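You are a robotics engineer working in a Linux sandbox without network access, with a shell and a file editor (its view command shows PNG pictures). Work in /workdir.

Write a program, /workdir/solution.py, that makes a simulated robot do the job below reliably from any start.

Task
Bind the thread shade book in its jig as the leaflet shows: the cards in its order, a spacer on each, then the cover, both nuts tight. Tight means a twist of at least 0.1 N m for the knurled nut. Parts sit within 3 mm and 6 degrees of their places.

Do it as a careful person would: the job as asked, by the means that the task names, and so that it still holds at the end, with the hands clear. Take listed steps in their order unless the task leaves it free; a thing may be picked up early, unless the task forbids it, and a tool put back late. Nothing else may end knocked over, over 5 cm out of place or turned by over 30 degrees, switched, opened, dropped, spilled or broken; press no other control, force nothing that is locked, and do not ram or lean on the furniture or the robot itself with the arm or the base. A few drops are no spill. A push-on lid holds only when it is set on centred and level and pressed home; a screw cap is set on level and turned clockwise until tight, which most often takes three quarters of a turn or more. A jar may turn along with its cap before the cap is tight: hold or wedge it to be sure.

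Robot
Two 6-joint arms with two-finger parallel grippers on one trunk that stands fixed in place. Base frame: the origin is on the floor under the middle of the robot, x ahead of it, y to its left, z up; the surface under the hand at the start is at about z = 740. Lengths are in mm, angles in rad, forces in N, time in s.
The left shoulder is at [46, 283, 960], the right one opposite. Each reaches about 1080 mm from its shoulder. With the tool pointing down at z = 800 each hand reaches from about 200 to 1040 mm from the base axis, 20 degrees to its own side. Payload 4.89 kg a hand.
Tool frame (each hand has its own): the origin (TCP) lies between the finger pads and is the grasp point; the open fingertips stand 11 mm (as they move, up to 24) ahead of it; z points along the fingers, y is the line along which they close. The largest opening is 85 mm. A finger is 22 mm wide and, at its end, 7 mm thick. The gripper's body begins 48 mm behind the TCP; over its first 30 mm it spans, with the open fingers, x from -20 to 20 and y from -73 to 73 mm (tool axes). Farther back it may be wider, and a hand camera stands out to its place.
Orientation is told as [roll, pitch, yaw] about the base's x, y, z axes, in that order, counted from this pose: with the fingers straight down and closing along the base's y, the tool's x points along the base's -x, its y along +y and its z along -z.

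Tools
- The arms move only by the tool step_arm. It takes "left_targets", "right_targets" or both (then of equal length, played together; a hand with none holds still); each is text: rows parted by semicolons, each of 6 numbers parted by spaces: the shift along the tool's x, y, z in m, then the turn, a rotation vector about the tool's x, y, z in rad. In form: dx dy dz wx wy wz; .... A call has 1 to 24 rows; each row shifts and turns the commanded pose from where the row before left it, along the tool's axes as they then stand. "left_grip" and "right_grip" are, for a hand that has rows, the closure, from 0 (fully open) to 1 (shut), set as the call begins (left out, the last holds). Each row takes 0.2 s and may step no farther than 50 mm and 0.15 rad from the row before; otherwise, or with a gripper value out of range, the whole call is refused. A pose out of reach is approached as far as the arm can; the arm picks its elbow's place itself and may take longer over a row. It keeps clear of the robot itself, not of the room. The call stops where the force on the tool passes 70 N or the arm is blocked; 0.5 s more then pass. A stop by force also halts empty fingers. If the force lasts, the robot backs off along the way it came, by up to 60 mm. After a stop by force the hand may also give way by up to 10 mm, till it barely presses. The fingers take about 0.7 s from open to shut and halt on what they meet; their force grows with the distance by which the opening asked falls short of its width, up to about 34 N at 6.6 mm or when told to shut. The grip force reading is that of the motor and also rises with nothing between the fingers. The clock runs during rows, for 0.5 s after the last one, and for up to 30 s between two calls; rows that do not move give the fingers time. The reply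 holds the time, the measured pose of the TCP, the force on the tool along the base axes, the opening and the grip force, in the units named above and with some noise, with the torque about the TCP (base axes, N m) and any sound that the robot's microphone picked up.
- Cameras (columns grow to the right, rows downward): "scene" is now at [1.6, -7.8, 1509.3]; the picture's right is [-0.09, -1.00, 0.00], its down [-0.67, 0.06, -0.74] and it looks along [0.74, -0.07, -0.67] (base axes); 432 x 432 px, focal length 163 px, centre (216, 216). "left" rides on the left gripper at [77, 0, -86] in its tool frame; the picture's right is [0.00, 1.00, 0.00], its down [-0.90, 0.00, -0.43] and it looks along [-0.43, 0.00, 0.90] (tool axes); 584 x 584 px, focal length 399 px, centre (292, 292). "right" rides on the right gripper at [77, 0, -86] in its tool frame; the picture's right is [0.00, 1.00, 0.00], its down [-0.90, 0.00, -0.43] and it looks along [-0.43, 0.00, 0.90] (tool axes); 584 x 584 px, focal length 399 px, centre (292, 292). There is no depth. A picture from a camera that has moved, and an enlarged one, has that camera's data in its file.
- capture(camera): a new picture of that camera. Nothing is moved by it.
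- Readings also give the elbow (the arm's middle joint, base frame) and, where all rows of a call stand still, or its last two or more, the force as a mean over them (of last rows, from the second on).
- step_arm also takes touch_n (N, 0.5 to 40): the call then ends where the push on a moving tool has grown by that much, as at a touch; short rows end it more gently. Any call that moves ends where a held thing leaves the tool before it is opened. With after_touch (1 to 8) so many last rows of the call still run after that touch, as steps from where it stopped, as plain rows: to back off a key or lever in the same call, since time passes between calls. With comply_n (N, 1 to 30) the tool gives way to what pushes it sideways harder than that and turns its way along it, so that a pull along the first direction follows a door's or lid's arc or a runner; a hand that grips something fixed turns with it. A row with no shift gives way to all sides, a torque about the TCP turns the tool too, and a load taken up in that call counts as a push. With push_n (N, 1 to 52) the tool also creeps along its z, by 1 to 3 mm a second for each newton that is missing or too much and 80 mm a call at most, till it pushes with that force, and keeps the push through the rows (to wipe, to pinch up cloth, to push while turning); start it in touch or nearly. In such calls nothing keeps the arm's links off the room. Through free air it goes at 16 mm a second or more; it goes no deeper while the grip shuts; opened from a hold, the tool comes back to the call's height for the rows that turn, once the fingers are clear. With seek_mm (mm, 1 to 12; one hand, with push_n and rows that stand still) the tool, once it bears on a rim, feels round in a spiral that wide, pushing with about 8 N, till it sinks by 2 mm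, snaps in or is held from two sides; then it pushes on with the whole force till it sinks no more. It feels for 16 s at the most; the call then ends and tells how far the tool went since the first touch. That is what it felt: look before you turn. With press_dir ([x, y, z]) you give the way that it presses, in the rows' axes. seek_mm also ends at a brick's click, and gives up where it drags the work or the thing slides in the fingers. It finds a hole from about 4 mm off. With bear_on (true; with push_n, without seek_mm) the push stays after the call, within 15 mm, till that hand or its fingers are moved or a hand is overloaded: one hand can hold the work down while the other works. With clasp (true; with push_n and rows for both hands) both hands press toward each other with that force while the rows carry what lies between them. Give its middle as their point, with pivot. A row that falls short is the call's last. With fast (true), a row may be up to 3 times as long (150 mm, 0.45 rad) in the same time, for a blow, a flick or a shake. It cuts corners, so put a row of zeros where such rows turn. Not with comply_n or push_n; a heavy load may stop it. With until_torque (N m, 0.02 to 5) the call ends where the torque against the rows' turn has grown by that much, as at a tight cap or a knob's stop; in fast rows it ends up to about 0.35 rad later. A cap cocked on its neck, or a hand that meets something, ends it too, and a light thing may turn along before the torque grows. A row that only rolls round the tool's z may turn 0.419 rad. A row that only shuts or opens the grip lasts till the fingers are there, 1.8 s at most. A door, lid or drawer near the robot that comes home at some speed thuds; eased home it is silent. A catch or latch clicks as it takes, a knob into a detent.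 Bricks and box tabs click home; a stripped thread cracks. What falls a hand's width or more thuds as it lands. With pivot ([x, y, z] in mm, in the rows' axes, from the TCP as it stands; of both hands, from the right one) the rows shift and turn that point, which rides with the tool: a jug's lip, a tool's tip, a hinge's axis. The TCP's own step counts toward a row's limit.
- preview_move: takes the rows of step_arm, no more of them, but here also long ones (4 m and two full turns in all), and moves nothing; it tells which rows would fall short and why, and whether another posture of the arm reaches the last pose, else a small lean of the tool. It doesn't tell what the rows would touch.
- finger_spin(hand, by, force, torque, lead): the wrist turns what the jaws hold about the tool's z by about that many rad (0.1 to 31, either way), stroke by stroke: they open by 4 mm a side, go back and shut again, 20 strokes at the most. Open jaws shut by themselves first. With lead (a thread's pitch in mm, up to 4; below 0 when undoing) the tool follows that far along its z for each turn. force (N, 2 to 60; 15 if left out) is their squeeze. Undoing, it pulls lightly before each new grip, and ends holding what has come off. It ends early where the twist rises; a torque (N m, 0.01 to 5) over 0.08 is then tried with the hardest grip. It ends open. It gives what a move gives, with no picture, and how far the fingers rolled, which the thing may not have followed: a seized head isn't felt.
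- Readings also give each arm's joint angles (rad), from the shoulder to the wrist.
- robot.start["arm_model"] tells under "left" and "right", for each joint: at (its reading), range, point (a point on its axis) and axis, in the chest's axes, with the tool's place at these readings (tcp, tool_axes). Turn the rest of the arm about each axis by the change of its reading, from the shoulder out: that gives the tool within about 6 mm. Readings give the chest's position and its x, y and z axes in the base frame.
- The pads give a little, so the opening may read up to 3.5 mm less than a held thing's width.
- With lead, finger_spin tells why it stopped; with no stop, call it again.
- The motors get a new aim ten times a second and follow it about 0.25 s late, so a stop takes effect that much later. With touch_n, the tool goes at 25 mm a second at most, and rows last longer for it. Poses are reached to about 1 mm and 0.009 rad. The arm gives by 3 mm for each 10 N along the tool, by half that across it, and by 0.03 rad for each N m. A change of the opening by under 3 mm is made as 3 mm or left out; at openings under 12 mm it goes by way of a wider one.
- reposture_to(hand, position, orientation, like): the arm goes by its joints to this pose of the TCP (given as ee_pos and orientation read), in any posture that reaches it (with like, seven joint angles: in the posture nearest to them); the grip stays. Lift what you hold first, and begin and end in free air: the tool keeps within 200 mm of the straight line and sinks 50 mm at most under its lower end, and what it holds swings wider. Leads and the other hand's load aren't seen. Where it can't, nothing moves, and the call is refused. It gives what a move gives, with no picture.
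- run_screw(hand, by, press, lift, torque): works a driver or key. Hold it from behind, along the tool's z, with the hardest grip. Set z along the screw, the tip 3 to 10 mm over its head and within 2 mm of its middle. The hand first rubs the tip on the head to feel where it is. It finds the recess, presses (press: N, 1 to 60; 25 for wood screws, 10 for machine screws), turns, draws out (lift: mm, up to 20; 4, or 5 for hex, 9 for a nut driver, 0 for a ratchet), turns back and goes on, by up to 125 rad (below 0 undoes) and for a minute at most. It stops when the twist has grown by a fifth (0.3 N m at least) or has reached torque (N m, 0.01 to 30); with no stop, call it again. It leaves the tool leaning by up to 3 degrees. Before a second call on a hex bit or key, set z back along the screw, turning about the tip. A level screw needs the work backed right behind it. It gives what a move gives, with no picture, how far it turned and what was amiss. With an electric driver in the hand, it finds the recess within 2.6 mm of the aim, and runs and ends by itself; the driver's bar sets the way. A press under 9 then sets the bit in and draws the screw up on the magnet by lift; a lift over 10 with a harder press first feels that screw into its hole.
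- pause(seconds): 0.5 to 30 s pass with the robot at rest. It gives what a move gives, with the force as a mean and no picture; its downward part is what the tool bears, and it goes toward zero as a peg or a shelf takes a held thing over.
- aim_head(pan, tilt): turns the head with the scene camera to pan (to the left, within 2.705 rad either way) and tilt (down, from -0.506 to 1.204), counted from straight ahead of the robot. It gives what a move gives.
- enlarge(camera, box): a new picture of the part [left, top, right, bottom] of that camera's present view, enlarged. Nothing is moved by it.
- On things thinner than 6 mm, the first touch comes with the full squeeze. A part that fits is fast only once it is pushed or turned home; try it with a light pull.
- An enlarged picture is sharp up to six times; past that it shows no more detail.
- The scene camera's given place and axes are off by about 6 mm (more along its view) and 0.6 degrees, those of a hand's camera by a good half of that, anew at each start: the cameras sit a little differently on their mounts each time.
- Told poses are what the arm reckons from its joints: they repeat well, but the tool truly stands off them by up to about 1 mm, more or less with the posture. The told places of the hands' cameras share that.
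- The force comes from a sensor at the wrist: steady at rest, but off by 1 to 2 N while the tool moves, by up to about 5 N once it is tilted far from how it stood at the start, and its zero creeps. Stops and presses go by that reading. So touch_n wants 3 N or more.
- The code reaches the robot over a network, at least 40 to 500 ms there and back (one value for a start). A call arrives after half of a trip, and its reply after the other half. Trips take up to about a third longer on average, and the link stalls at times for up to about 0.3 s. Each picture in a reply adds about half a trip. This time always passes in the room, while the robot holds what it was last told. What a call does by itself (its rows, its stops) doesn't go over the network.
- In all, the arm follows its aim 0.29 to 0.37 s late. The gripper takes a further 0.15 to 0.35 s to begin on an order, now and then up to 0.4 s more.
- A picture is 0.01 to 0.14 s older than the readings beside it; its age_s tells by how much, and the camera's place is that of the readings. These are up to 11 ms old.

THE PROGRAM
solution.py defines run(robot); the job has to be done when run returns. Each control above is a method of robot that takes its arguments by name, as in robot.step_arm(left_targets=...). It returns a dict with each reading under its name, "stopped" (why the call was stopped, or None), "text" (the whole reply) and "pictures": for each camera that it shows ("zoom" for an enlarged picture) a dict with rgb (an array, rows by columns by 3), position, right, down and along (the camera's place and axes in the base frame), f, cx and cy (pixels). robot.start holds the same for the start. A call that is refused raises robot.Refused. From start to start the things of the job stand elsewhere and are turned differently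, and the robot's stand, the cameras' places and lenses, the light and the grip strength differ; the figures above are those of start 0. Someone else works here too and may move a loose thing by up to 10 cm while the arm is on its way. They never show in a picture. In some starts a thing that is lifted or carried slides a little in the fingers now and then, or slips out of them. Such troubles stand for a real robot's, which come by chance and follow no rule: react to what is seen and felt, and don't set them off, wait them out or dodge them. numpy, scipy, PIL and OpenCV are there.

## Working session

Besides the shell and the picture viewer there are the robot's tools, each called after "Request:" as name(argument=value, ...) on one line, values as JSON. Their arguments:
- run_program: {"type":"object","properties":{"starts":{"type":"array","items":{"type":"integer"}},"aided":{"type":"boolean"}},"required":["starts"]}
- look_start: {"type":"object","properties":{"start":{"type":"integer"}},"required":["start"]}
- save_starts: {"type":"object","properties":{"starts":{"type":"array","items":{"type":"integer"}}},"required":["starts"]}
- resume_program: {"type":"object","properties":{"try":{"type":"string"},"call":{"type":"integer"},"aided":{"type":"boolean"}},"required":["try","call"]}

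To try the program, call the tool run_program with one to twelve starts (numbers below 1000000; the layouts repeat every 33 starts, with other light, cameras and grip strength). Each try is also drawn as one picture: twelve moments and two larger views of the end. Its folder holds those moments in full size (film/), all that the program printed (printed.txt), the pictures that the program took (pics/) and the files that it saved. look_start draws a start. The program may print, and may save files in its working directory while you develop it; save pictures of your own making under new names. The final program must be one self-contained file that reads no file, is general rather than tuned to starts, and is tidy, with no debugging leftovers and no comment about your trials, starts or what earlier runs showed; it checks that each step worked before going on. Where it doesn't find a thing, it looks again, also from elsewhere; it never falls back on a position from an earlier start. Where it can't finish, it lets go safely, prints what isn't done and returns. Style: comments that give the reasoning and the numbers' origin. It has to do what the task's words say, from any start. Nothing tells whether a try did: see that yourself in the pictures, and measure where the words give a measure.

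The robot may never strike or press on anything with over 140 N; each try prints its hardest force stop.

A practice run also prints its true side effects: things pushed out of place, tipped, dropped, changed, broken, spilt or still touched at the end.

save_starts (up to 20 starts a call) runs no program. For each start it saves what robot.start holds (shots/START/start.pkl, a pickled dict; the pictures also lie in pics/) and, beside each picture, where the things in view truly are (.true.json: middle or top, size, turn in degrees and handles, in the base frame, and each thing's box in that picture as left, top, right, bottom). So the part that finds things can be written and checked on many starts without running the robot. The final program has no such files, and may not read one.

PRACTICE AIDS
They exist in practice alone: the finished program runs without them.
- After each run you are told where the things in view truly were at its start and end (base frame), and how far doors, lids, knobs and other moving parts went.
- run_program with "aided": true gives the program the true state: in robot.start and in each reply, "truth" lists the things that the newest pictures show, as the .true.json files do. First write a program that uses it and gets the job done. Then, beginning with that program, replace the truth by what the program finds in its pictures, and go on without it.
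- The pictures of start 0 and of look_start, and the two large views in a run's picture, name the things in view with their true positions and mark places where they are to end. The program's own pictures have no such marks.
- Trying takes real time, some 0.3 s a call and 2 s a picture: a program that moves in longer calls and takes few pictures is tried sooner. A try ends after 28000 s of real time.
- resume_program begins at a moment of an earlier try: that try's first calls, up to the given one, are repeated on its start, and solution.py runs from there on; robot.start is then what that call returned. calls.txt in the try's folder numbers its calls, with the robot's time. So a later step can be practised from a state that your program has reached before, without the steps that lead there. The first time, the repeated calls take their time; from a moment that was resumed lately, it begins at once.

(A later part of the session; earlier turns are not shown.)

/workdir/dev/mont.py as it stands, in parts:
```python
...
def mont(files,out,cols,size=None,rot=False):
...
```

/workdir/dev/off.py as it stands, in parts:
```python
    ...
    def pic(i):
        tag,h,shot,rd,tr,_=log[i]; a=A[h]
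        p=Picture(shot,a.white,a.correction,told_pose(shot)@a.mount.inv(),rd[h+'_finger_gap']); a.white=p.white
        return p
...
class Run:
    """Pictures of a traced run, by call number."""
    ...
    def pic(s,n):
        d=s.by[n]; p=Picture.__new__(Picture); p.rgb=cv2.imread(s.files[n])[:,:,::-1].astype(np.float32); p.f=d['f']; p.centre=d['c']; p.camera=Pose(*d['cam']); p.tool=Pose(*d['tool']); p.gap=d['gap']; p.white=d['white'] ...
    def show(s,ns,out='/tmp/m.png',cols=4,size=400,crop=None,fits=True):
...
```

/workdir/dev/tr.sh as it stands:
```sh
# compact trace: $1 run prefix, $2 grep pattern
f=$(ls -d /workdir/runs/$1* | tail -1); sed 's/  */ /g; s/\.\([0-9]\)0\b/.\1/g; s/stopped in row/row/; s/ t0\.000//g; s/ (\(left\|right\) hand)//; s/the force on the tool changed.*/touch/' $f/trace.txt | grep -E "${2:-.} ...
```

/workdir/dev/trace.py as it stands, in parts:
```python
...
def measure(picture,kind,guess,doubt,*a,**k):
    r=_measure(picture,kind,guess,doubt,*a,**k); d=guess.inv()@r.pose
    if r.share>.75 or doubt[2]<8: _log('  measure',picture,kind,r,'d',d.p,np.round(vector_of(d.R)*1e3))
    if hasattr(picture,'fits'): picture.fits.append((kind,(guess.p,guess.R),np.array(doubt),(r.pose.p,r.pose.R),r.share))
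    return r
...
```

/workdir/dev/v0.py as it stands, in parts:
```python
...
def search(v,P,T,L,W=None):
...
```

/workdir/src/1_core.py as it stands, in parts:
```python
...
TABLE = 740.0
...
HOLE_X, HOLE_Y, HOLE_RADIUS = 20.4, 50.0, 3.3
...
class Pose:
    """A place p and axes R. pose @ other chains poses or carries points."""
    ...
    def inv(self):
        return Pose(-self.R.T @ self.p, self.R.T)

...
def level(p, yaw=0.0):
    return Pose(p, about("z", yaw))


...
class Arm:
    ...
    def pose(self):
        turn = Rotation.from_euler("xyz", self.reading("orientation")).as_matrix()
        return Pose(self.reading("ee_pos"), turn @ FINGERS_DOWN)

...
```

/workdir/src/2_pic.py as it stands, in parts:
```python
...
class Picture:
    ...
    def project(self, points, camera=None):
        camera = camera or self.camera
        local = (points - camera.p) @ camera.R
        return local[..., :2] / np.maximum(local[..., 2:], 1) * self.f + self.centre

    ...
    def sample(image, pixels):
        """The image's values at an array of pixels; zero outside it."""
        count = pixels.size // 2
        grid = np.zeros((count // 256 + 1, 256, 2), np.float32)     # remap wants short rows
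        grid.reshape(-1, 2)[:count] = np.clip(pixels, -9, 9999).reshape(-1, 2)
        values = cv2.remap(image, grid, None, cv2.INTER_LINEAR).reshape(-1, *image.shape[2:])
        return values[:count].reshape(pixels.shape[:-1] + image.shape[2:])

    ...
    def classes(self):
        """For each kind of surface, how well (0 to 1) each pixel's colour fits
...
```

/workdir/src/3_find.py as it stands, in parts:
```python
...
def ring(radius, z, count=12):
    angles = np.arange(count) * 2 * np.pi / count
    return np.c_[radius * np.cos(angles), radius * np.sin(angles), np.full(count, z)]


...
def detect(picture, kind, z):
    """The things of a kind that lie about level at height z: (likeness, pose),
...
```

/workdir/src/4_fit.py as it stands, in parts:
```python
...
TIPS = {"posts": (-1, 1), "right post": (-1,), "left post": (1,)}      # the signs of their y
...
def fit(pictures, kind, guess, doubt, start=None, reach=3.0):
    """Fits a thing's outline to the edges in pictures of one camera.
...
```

View /tmp/m.png

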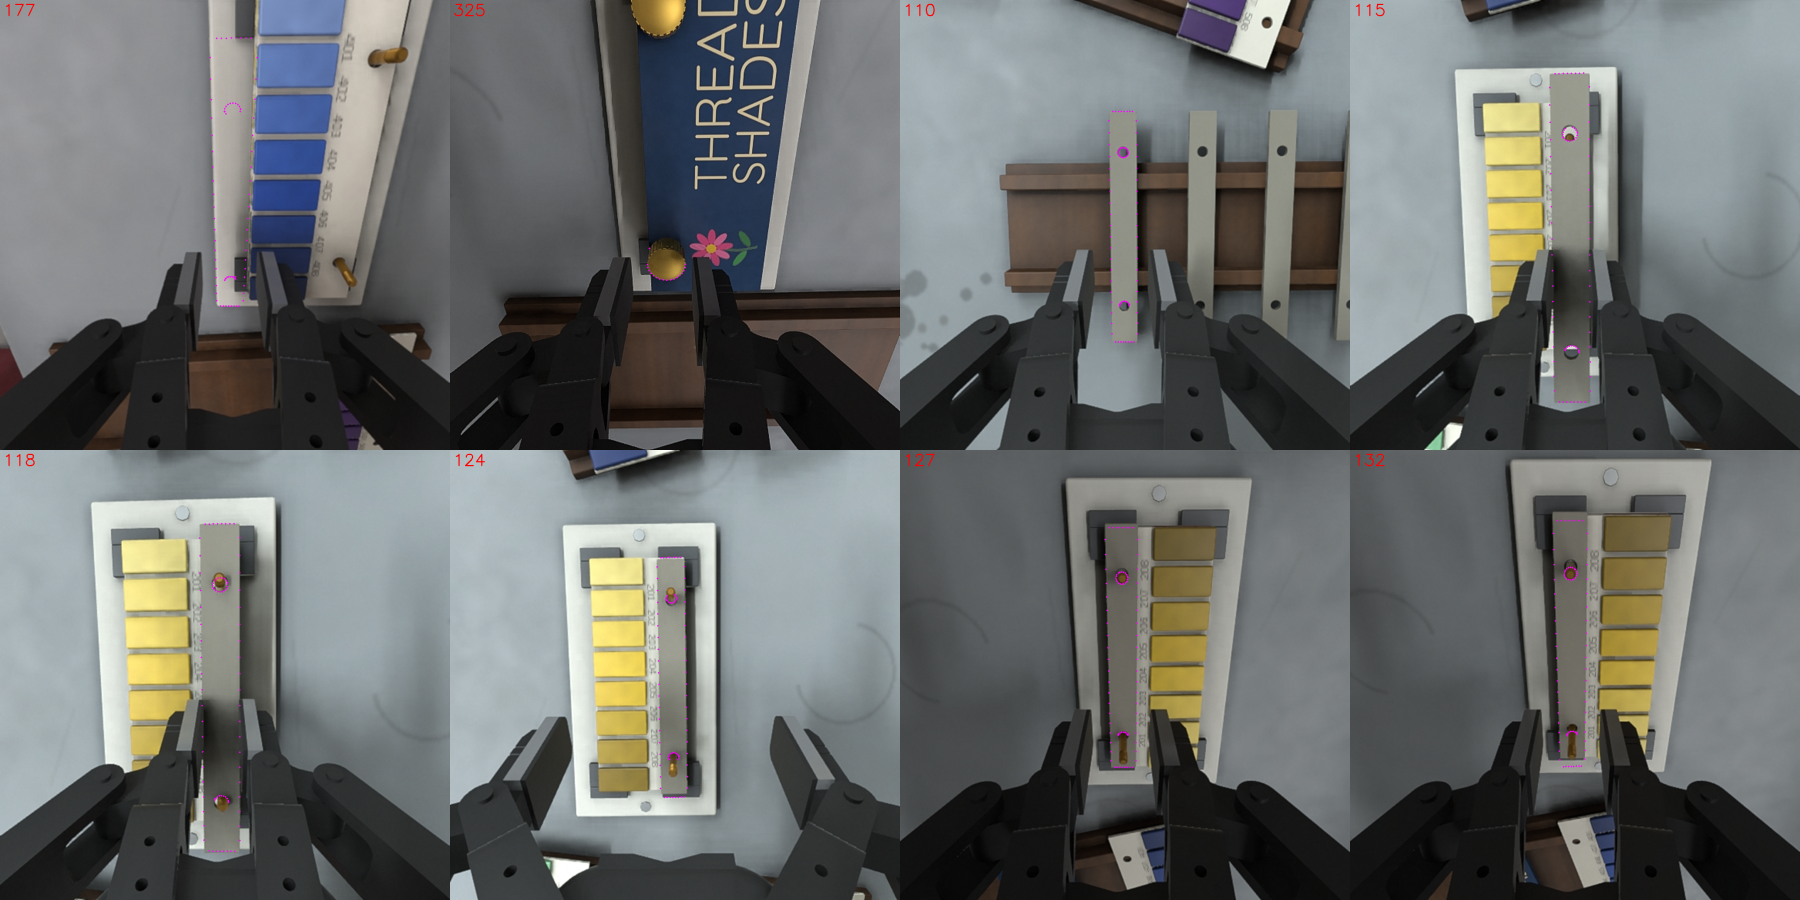

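```bash
cd /workdir && python3 - <<'E'
exec(open('dev/off.py').read())
import re
ims=[]
for s,J in ((34,(861,30)),(41,(861,130)),(54,(861,80)),(48,(811,-20)),(40,(811,-20)),(36,(811,130)),(56,(811,180))):
    R=Run(f'018_start{s}'); T=open(R.dir+'/trace.txt').read().split('\n')
    for i,l in enumerate(T):
        if '> set_nut' in l:
            post='left post' if 'left post' in l else 'right post'
            n=int(re.search(r'pic(\d+)',T[i+1]).group(1)); p=R.pic(n)
            g=Pose(*p.fits[0][1]); m=Pose(*p.fits[0][3]); hold=p.tool.inv()@m
            f=fit([p],post,level((*J,749.3)),np.array([.5,.5,.2,0,0,.005]),reach=1.5)
            tip=f.pose@(HOLE_X,TIPS[post][0]*50,41); tp=np.array((J[0]+HOLE_X,J[1]+TIPS[post][0]*50,790.3))
            z=[float(re.search(r',([\d.]+)\) F',x).group(1)) for x in T[i+2:i+4]]
            drop=(p.tool.R@hold.p)[2]
            print(s,l.split()[4],post[0],'lean %.2f'%(np.pi-p.tool.tilt),'post',(tip-tp).round(1),'%.2f'%f.share,'hold',hold.p.round(1),'nut bottom',np.round(np.array(z)+drop,1))
            if s in(34,48,41): 
                R.by[n]['fits']=p.fits+[(post,0,0,(f.pose.p,f.pose.R),0)]; R.show([n],'/tmp/a.png',1,300,crop=(232,270,352,390)); ims.append(cv2.imread('/tmp/a.png'))
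mont(ims,'/tmp/m.png',6,300)
E
```

```text
34 L l lean 0.00 post [-0.7 -0.6  0. ] 1.00 hold [ 0.7 -0.1 27.6] nut bottom [786.4 786.3]
34 L r lean 0.20 post [ 0.6 -0.7  0. ] 0.95 hold [-3.8 -0.8 29.2] nut bottom [789.7 789.7]
41 L l lean 0.00 post [0.6 1.  0.1] 1.00 hold [ 0.3 -0.6 28.2] nut bottom [786.4 785.9]
41 L r lean 0.20 post [ 0.9 -0.5 -0. ] 0.95 hold [-3.1 -0.3 28.7] nut bottom [786.4 786.4]
54 L l lean 0.01 post [ 0.4 -0.2  0. ] 1.00 hold [ 0.7 -0.6 27.4] nut bottom [786.4 786.3]
54 L r lean 0.65 post [-0.2 -0.8  0. ] 0.43 hold [-11.1  -0.9  28.5] nut bottom [789.9 788. ]
48 L l lean 0.55 post [ 1.2  0.  -0. ] 0.81 hold [-10.1   0.3  30. ] nut bottom [788.4 786.9]
48 L r lean 0.20 post [ 0.4 -1.3 -0.1] 1.00 hold [-3.2  0.3 28.5] nut bottom [790.5 788.2]
40 L l lean 0.01 post [-0.9  0.   0.1] 1.00 hold [ 0.2  0.8 28. ] nut bottom [786.8 786.7]
40 L r lean 0.20 post [-0.7 -0.7  0. ] 0.86 hold [-3.   0.3 28.9] nut bottom [786.3 786.1]
36 L l lean 0.01 post [ 0.9 -0.3  0.1] 1.00 hold [-0.2 -0.5 27.6] nut bottom [786.5 786.4]
36 L r lean 0.00 post [ 0.5 -0.8  0. ] 1.00 hold [-0.4 -0.8 27.8] nut bottom [786.4 786.3]
56 L l lean 0.01 post [-0.1 -0.4  0. ] 1.00 hold [ 0.6  0.3 27. ] nut bottom [786.3 786.2]
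56 L r lean 0.01 post [ 0.5 -1.2 -0. ] 1.00 hold [ 1.1  0.3 27.6] nut bottom [786.3 786.1]
```

View /tmp/m.png

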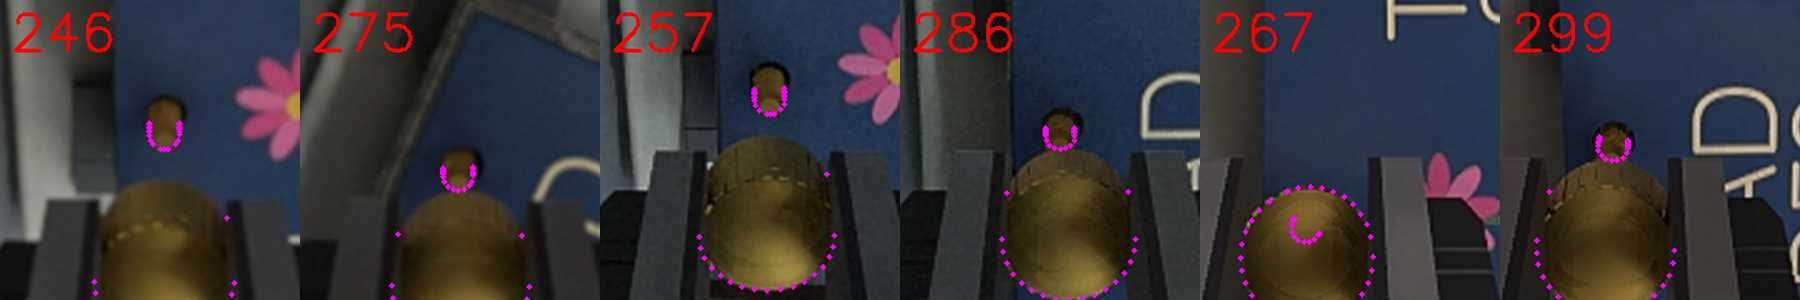

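```bash
cd /workdir && python3 - <<'E'
exec(open('dev/off.py').read())
import re
ims=[]
for s in (34,41,54,48,40,36,56,61):
    R=Run(f'018_start{s}'); T=open(R.dir+'/trace.txt').read()
    a=int(re.search(r'\[(\d+) \d+\] > survey',T).group(1)); b=int(re.search(r'\[(\d+) \d+\] < survey',T).group(1)); out=[]
    for n in R.by:
        if a<n<=b:
            p=R.pic(n)
            for sc,po in detect(p,'nut',TABLE):
                if sc>.55:
                    f=measure(p,'nut',po,np.array([2,2,.2,0,0,0]),2); px=p.project(po@ring(13,6,16))
                    out.append(f"({po.p[0]:.0f},{po.p[1]:.0f}) s{sc:.2f} e{f.share:.2f} d{p.sample(p.classes['dark'],px).mean():.2f}")
                    if po.p[0]>1080:
                        u=p.project(po.p).astype(int); ims.append(cv2.resize(p.sample(p.rgb,u+np.stack(np.meshgrid(np.arange(-40,40),np.arange(-40,40)),-1).astype(float))[:,:,::-1].astype(np.uint8),(240,240)))
    print(s,' '.join(out))
mont(ims[:7],'/tmp/m.png',7,240)
E
```

```text
34 (771,12) s1.00 e0.94 d0.19 (778,12) s0.72 e0.92 d0.12 (663,290) s1.00 e0.83 d0.06 (770,13) s1.00 e1.00 d0.12 (663,289) s1.00 e0.83 d0.06
41 (863,511) s1.00 e1.00 d0.11 (862,509) s1.00 e0.95 d0.01 (969,576) s1.00 e1.00 d0.03 (861,507) s1.00 e0.89 d0.08 (968,572) s1.00 e1.00 d0.08
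54 (1130,-213) s0.67 e0.88 d0.51 (1121,-79) s0.65 e0.76 d0.45 (831,409) s1.00 e0.94 d0.12 (1092,296) s1.00 e1.00 d0.25 (830,408) s1.00 e0.96 d0.02 (1089,296) s1.00 e1.00 d0.27 (828,405) s1.00 e0.89 d0.17 (1089,295) s0.66 e1.00 d0.52
48 (1036,154) s0.89 e1.00 d0.04 (1105,-153) s0.77 e0.71 d0.46 (1091,-258) s0.78 e0.88 d0.34 (1105,-125) s0.64 e0.88 d0.30 (1089,-264) s0.81 e0.82 d0.43 (1033,157) s1.00 e1.00 d0.06 (707,336) s1.00 e1.00 d0.11 (1033,158) s0.97 e1.00 d0.17 (704,333) s1.00 e1.00 d0.10
40 (1132,-506) s0.57 e0.53 d0.26 (756,311) s1.00 e1.00 d0.02 (855,367) s1.00 e1.00 d0.01 (756,311) s1.00 e0.89 d0.09 (856,368) s1.00 e0.90 d0.09 (755,309) s1.00 e0.89 d0.13 (855,365) s1.00 e1.00 d0.17
36 (944,333) s1.00 e0.95 d0.01 (812,576) s1.00 e0.94 d0.01 (943,334) s1.00 e0.89 d0.00 (943,331) s1.00 e0.95 d0.00 (811,573) s1.00 e0.89 d0.06
56 (895,202) s1.00 e0.95 d0.02 (927,522) s1.00 e1.00 d0.13 (926,520) s1.00 e0.95 d0.02 (894,202) s1.00 e1.00 d0.06 (894,199) s1.00 e0.94 d0.10 (925,518) s1.00 e1.00 d0.20
61 (831,542) s0.88 e0.76 d0.38 (693,437) s1.00 e0.89 d0.00 (830,549) s1.00 e0.94 d0.01 (692,435) s1.00 e0.94 d0.12 (828,547) s1.00 e0.94 d0.15
```

View /tmp/m.png

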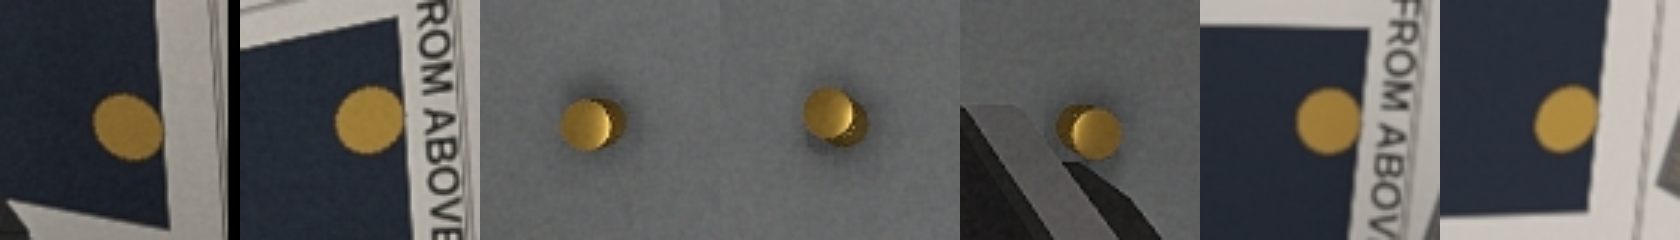

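```bash
cd /workdir && cat > dev/stats.py <<'E'
import re,glob,sys,numpy as np
for d in sorted(glob.glob(f'runs/{sys.argv[1]}*')):
    T=open(d+'/trace.txt').read().split('\n'); ctx=''; out=[]; wig=0
    for i,l in enumerate(T):
        m=re.search(r'\] > (\w+)',l)
        if m: ctx=m.group(1)
        m=re.search(r'\[(\d+) .*measure pic\d+ (\w+) .* sh ([\d.]+) d \[(.*?)\] \[(.*?)\]',l)
        if m and ctx in('confirm','thread','set_nut','pick_nut','put_back'):
            v=np.array(m.group(4).split(),float); w=np.array(m.group(5).split(),float)
            lim=(7,60) if ctx in('confirm','pick_nut') else (1.9,35)
            if abs(v).max()>lim[0] or abs(w).max()>lim[1] or float(m.group(3))<.8: out.append(f"{m.group(1)}:{ctx[:4]} {m.group(2)} {m.group(3)} {v.round(0).astype(int).tolist()}{w.astype(int).tolist()}".replace(', ',','))
    print(d[9:],' | '.join(out[:int(sys.argv[2]) if len(sys.argv)>2 else 6]))
E
python3 dev/stats.py 018; grep -h -o "STOP.*" runs/018*/trace.txt | sed 's/[0-9.]\+/N/g' | sort | uniq -c | sort -rn | cut -c1-140
```

```text
start34 
start36 61:conf spacer 0.97 [2,-2,-10][-50,13,3] | 77:conf yellow 0.88 [0,-2,2][9,101,1] | 82:thre yellow 0.92 [1,0,-2][-4,-105,-10] | 221:thre spacer 0.90 [0,0,0][-2,46,0]
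start40 
start41 182:conf spacer 0.95 [1,1,0][-1,-64,-1] | 187:thre spacer 0.95 [0,0,0][11,77,-1] | 193:thre spacer 0.91 [-1,-1,1][59,9,4]
start48 150:thre spacer 0.89 [0,0,1][-38,8,0] | 177:conf spacer 0.46 [2,9,31][208,-3,-7]
start54 71:thre spacer 1.00 [0,0,-1][-37,11,-11] | 111:thre spacer 0.90 [0,0,-1][-36,3,-4]
start56 
start61 75:thre spacer 0.94 [0,2,0][-78,2,0] | 127:conf spacer 0.80 [0,0,-3][69,5,-2] | 132:conf spacer 0.74 [0,2,2][39,-50,-2] | 137:conf spacer 0.58 [1,-4,15][-211,16,14]
     18 STOP the twist at the wrist rose to the torque asked for
     15 STOP stopped in row N (right hand): the force on the tool changed by as much as 
     12 STOP stopped in row N (left hand): the force on the tool changed by as much as w
      1 STOP it turns too hard, or the strokes slip, at about N N m
```

```bash
cd /workdir && grep -l "too hard" runs/018*/trace.txt; sh dev/tr.sh 018_start36 'hand:|tighten|< nut_h' 260 | cut -c1-240; grep -h "hand:" runs/018_start{41,54,56,40}/trace.txt | grep -o "rolled: [0-9.]*" | awk '{printf "%s ",$2}'
```

```text
runs/018_start36/trace.txt
[252 494] > tighten left post 4.8
[254 495] < nut_height 3.95
[256 563] {hand:left by:31.0 lead:0.8 torque:0.16} (fingers rolled: 20.071,strokes: 7)
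[258 626] {hand:left by:30.19 lead:0.8 torque:0.16} (fingers rolled: 15.708,strokes: 6)
[263 672] {hand:left by:14.49 lead:0.8 torque:0.16} (fingers rolled: 4.957,strokes: 4,stopped: the twist at the wrist rose to the torque asked for)
[265 674] < nut_height -0.57
[265 674] < tighten True
[280 711] > tighten right post 4.8
[282 713] < nut_height 4.55
[284 780] {hand:left by:31.0 lead:0.8 torque:0.16} (fingers rolled: 20.246,strokes: 7)
[289 848] {hand:left by:30.02 lead:0.8 torque:0.16} (fingers rolled: 15.708,strokes: 6)
[294 891] {hand:left by:14.31 lead:0.8 torque:0.16} (fingers rolled: 3.159,strokes: 4,stopped: it turns too hard, or the strokes slip, at about 0.15 N m)
[299 960] {hand:left by:11.15 lead:0.8 torque:0.16} (fingers rolled: 7.802,strokes: 8,stopped: the twist at the wrist rose to the torque asked for)
[301 962] < nut_height 1.09
[301 962] < tighten True
[301 962] > tighten left post 0
[303 965] < nut_height 0.56
[305 1030] {hand:left by:12.57 lead:0.8 torque:0.16} (fingers rolled: 7.889,strokes: 8,stopped: the twist at the wrist rose to the torque asked for)
[307 1031] < nut_height -1.14
[307 1031] < tighten True
20.071 15.708 2.164 20.071 15.708 2.374 0.838 20.071 15.708 2.339 20.246 15.708 2.339 0.0 20.071 15.533 2.688 20.071 15.708 2.269 0.017 20.246 15.708 2.217 16.581 15.708 5.585 0.0 
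```

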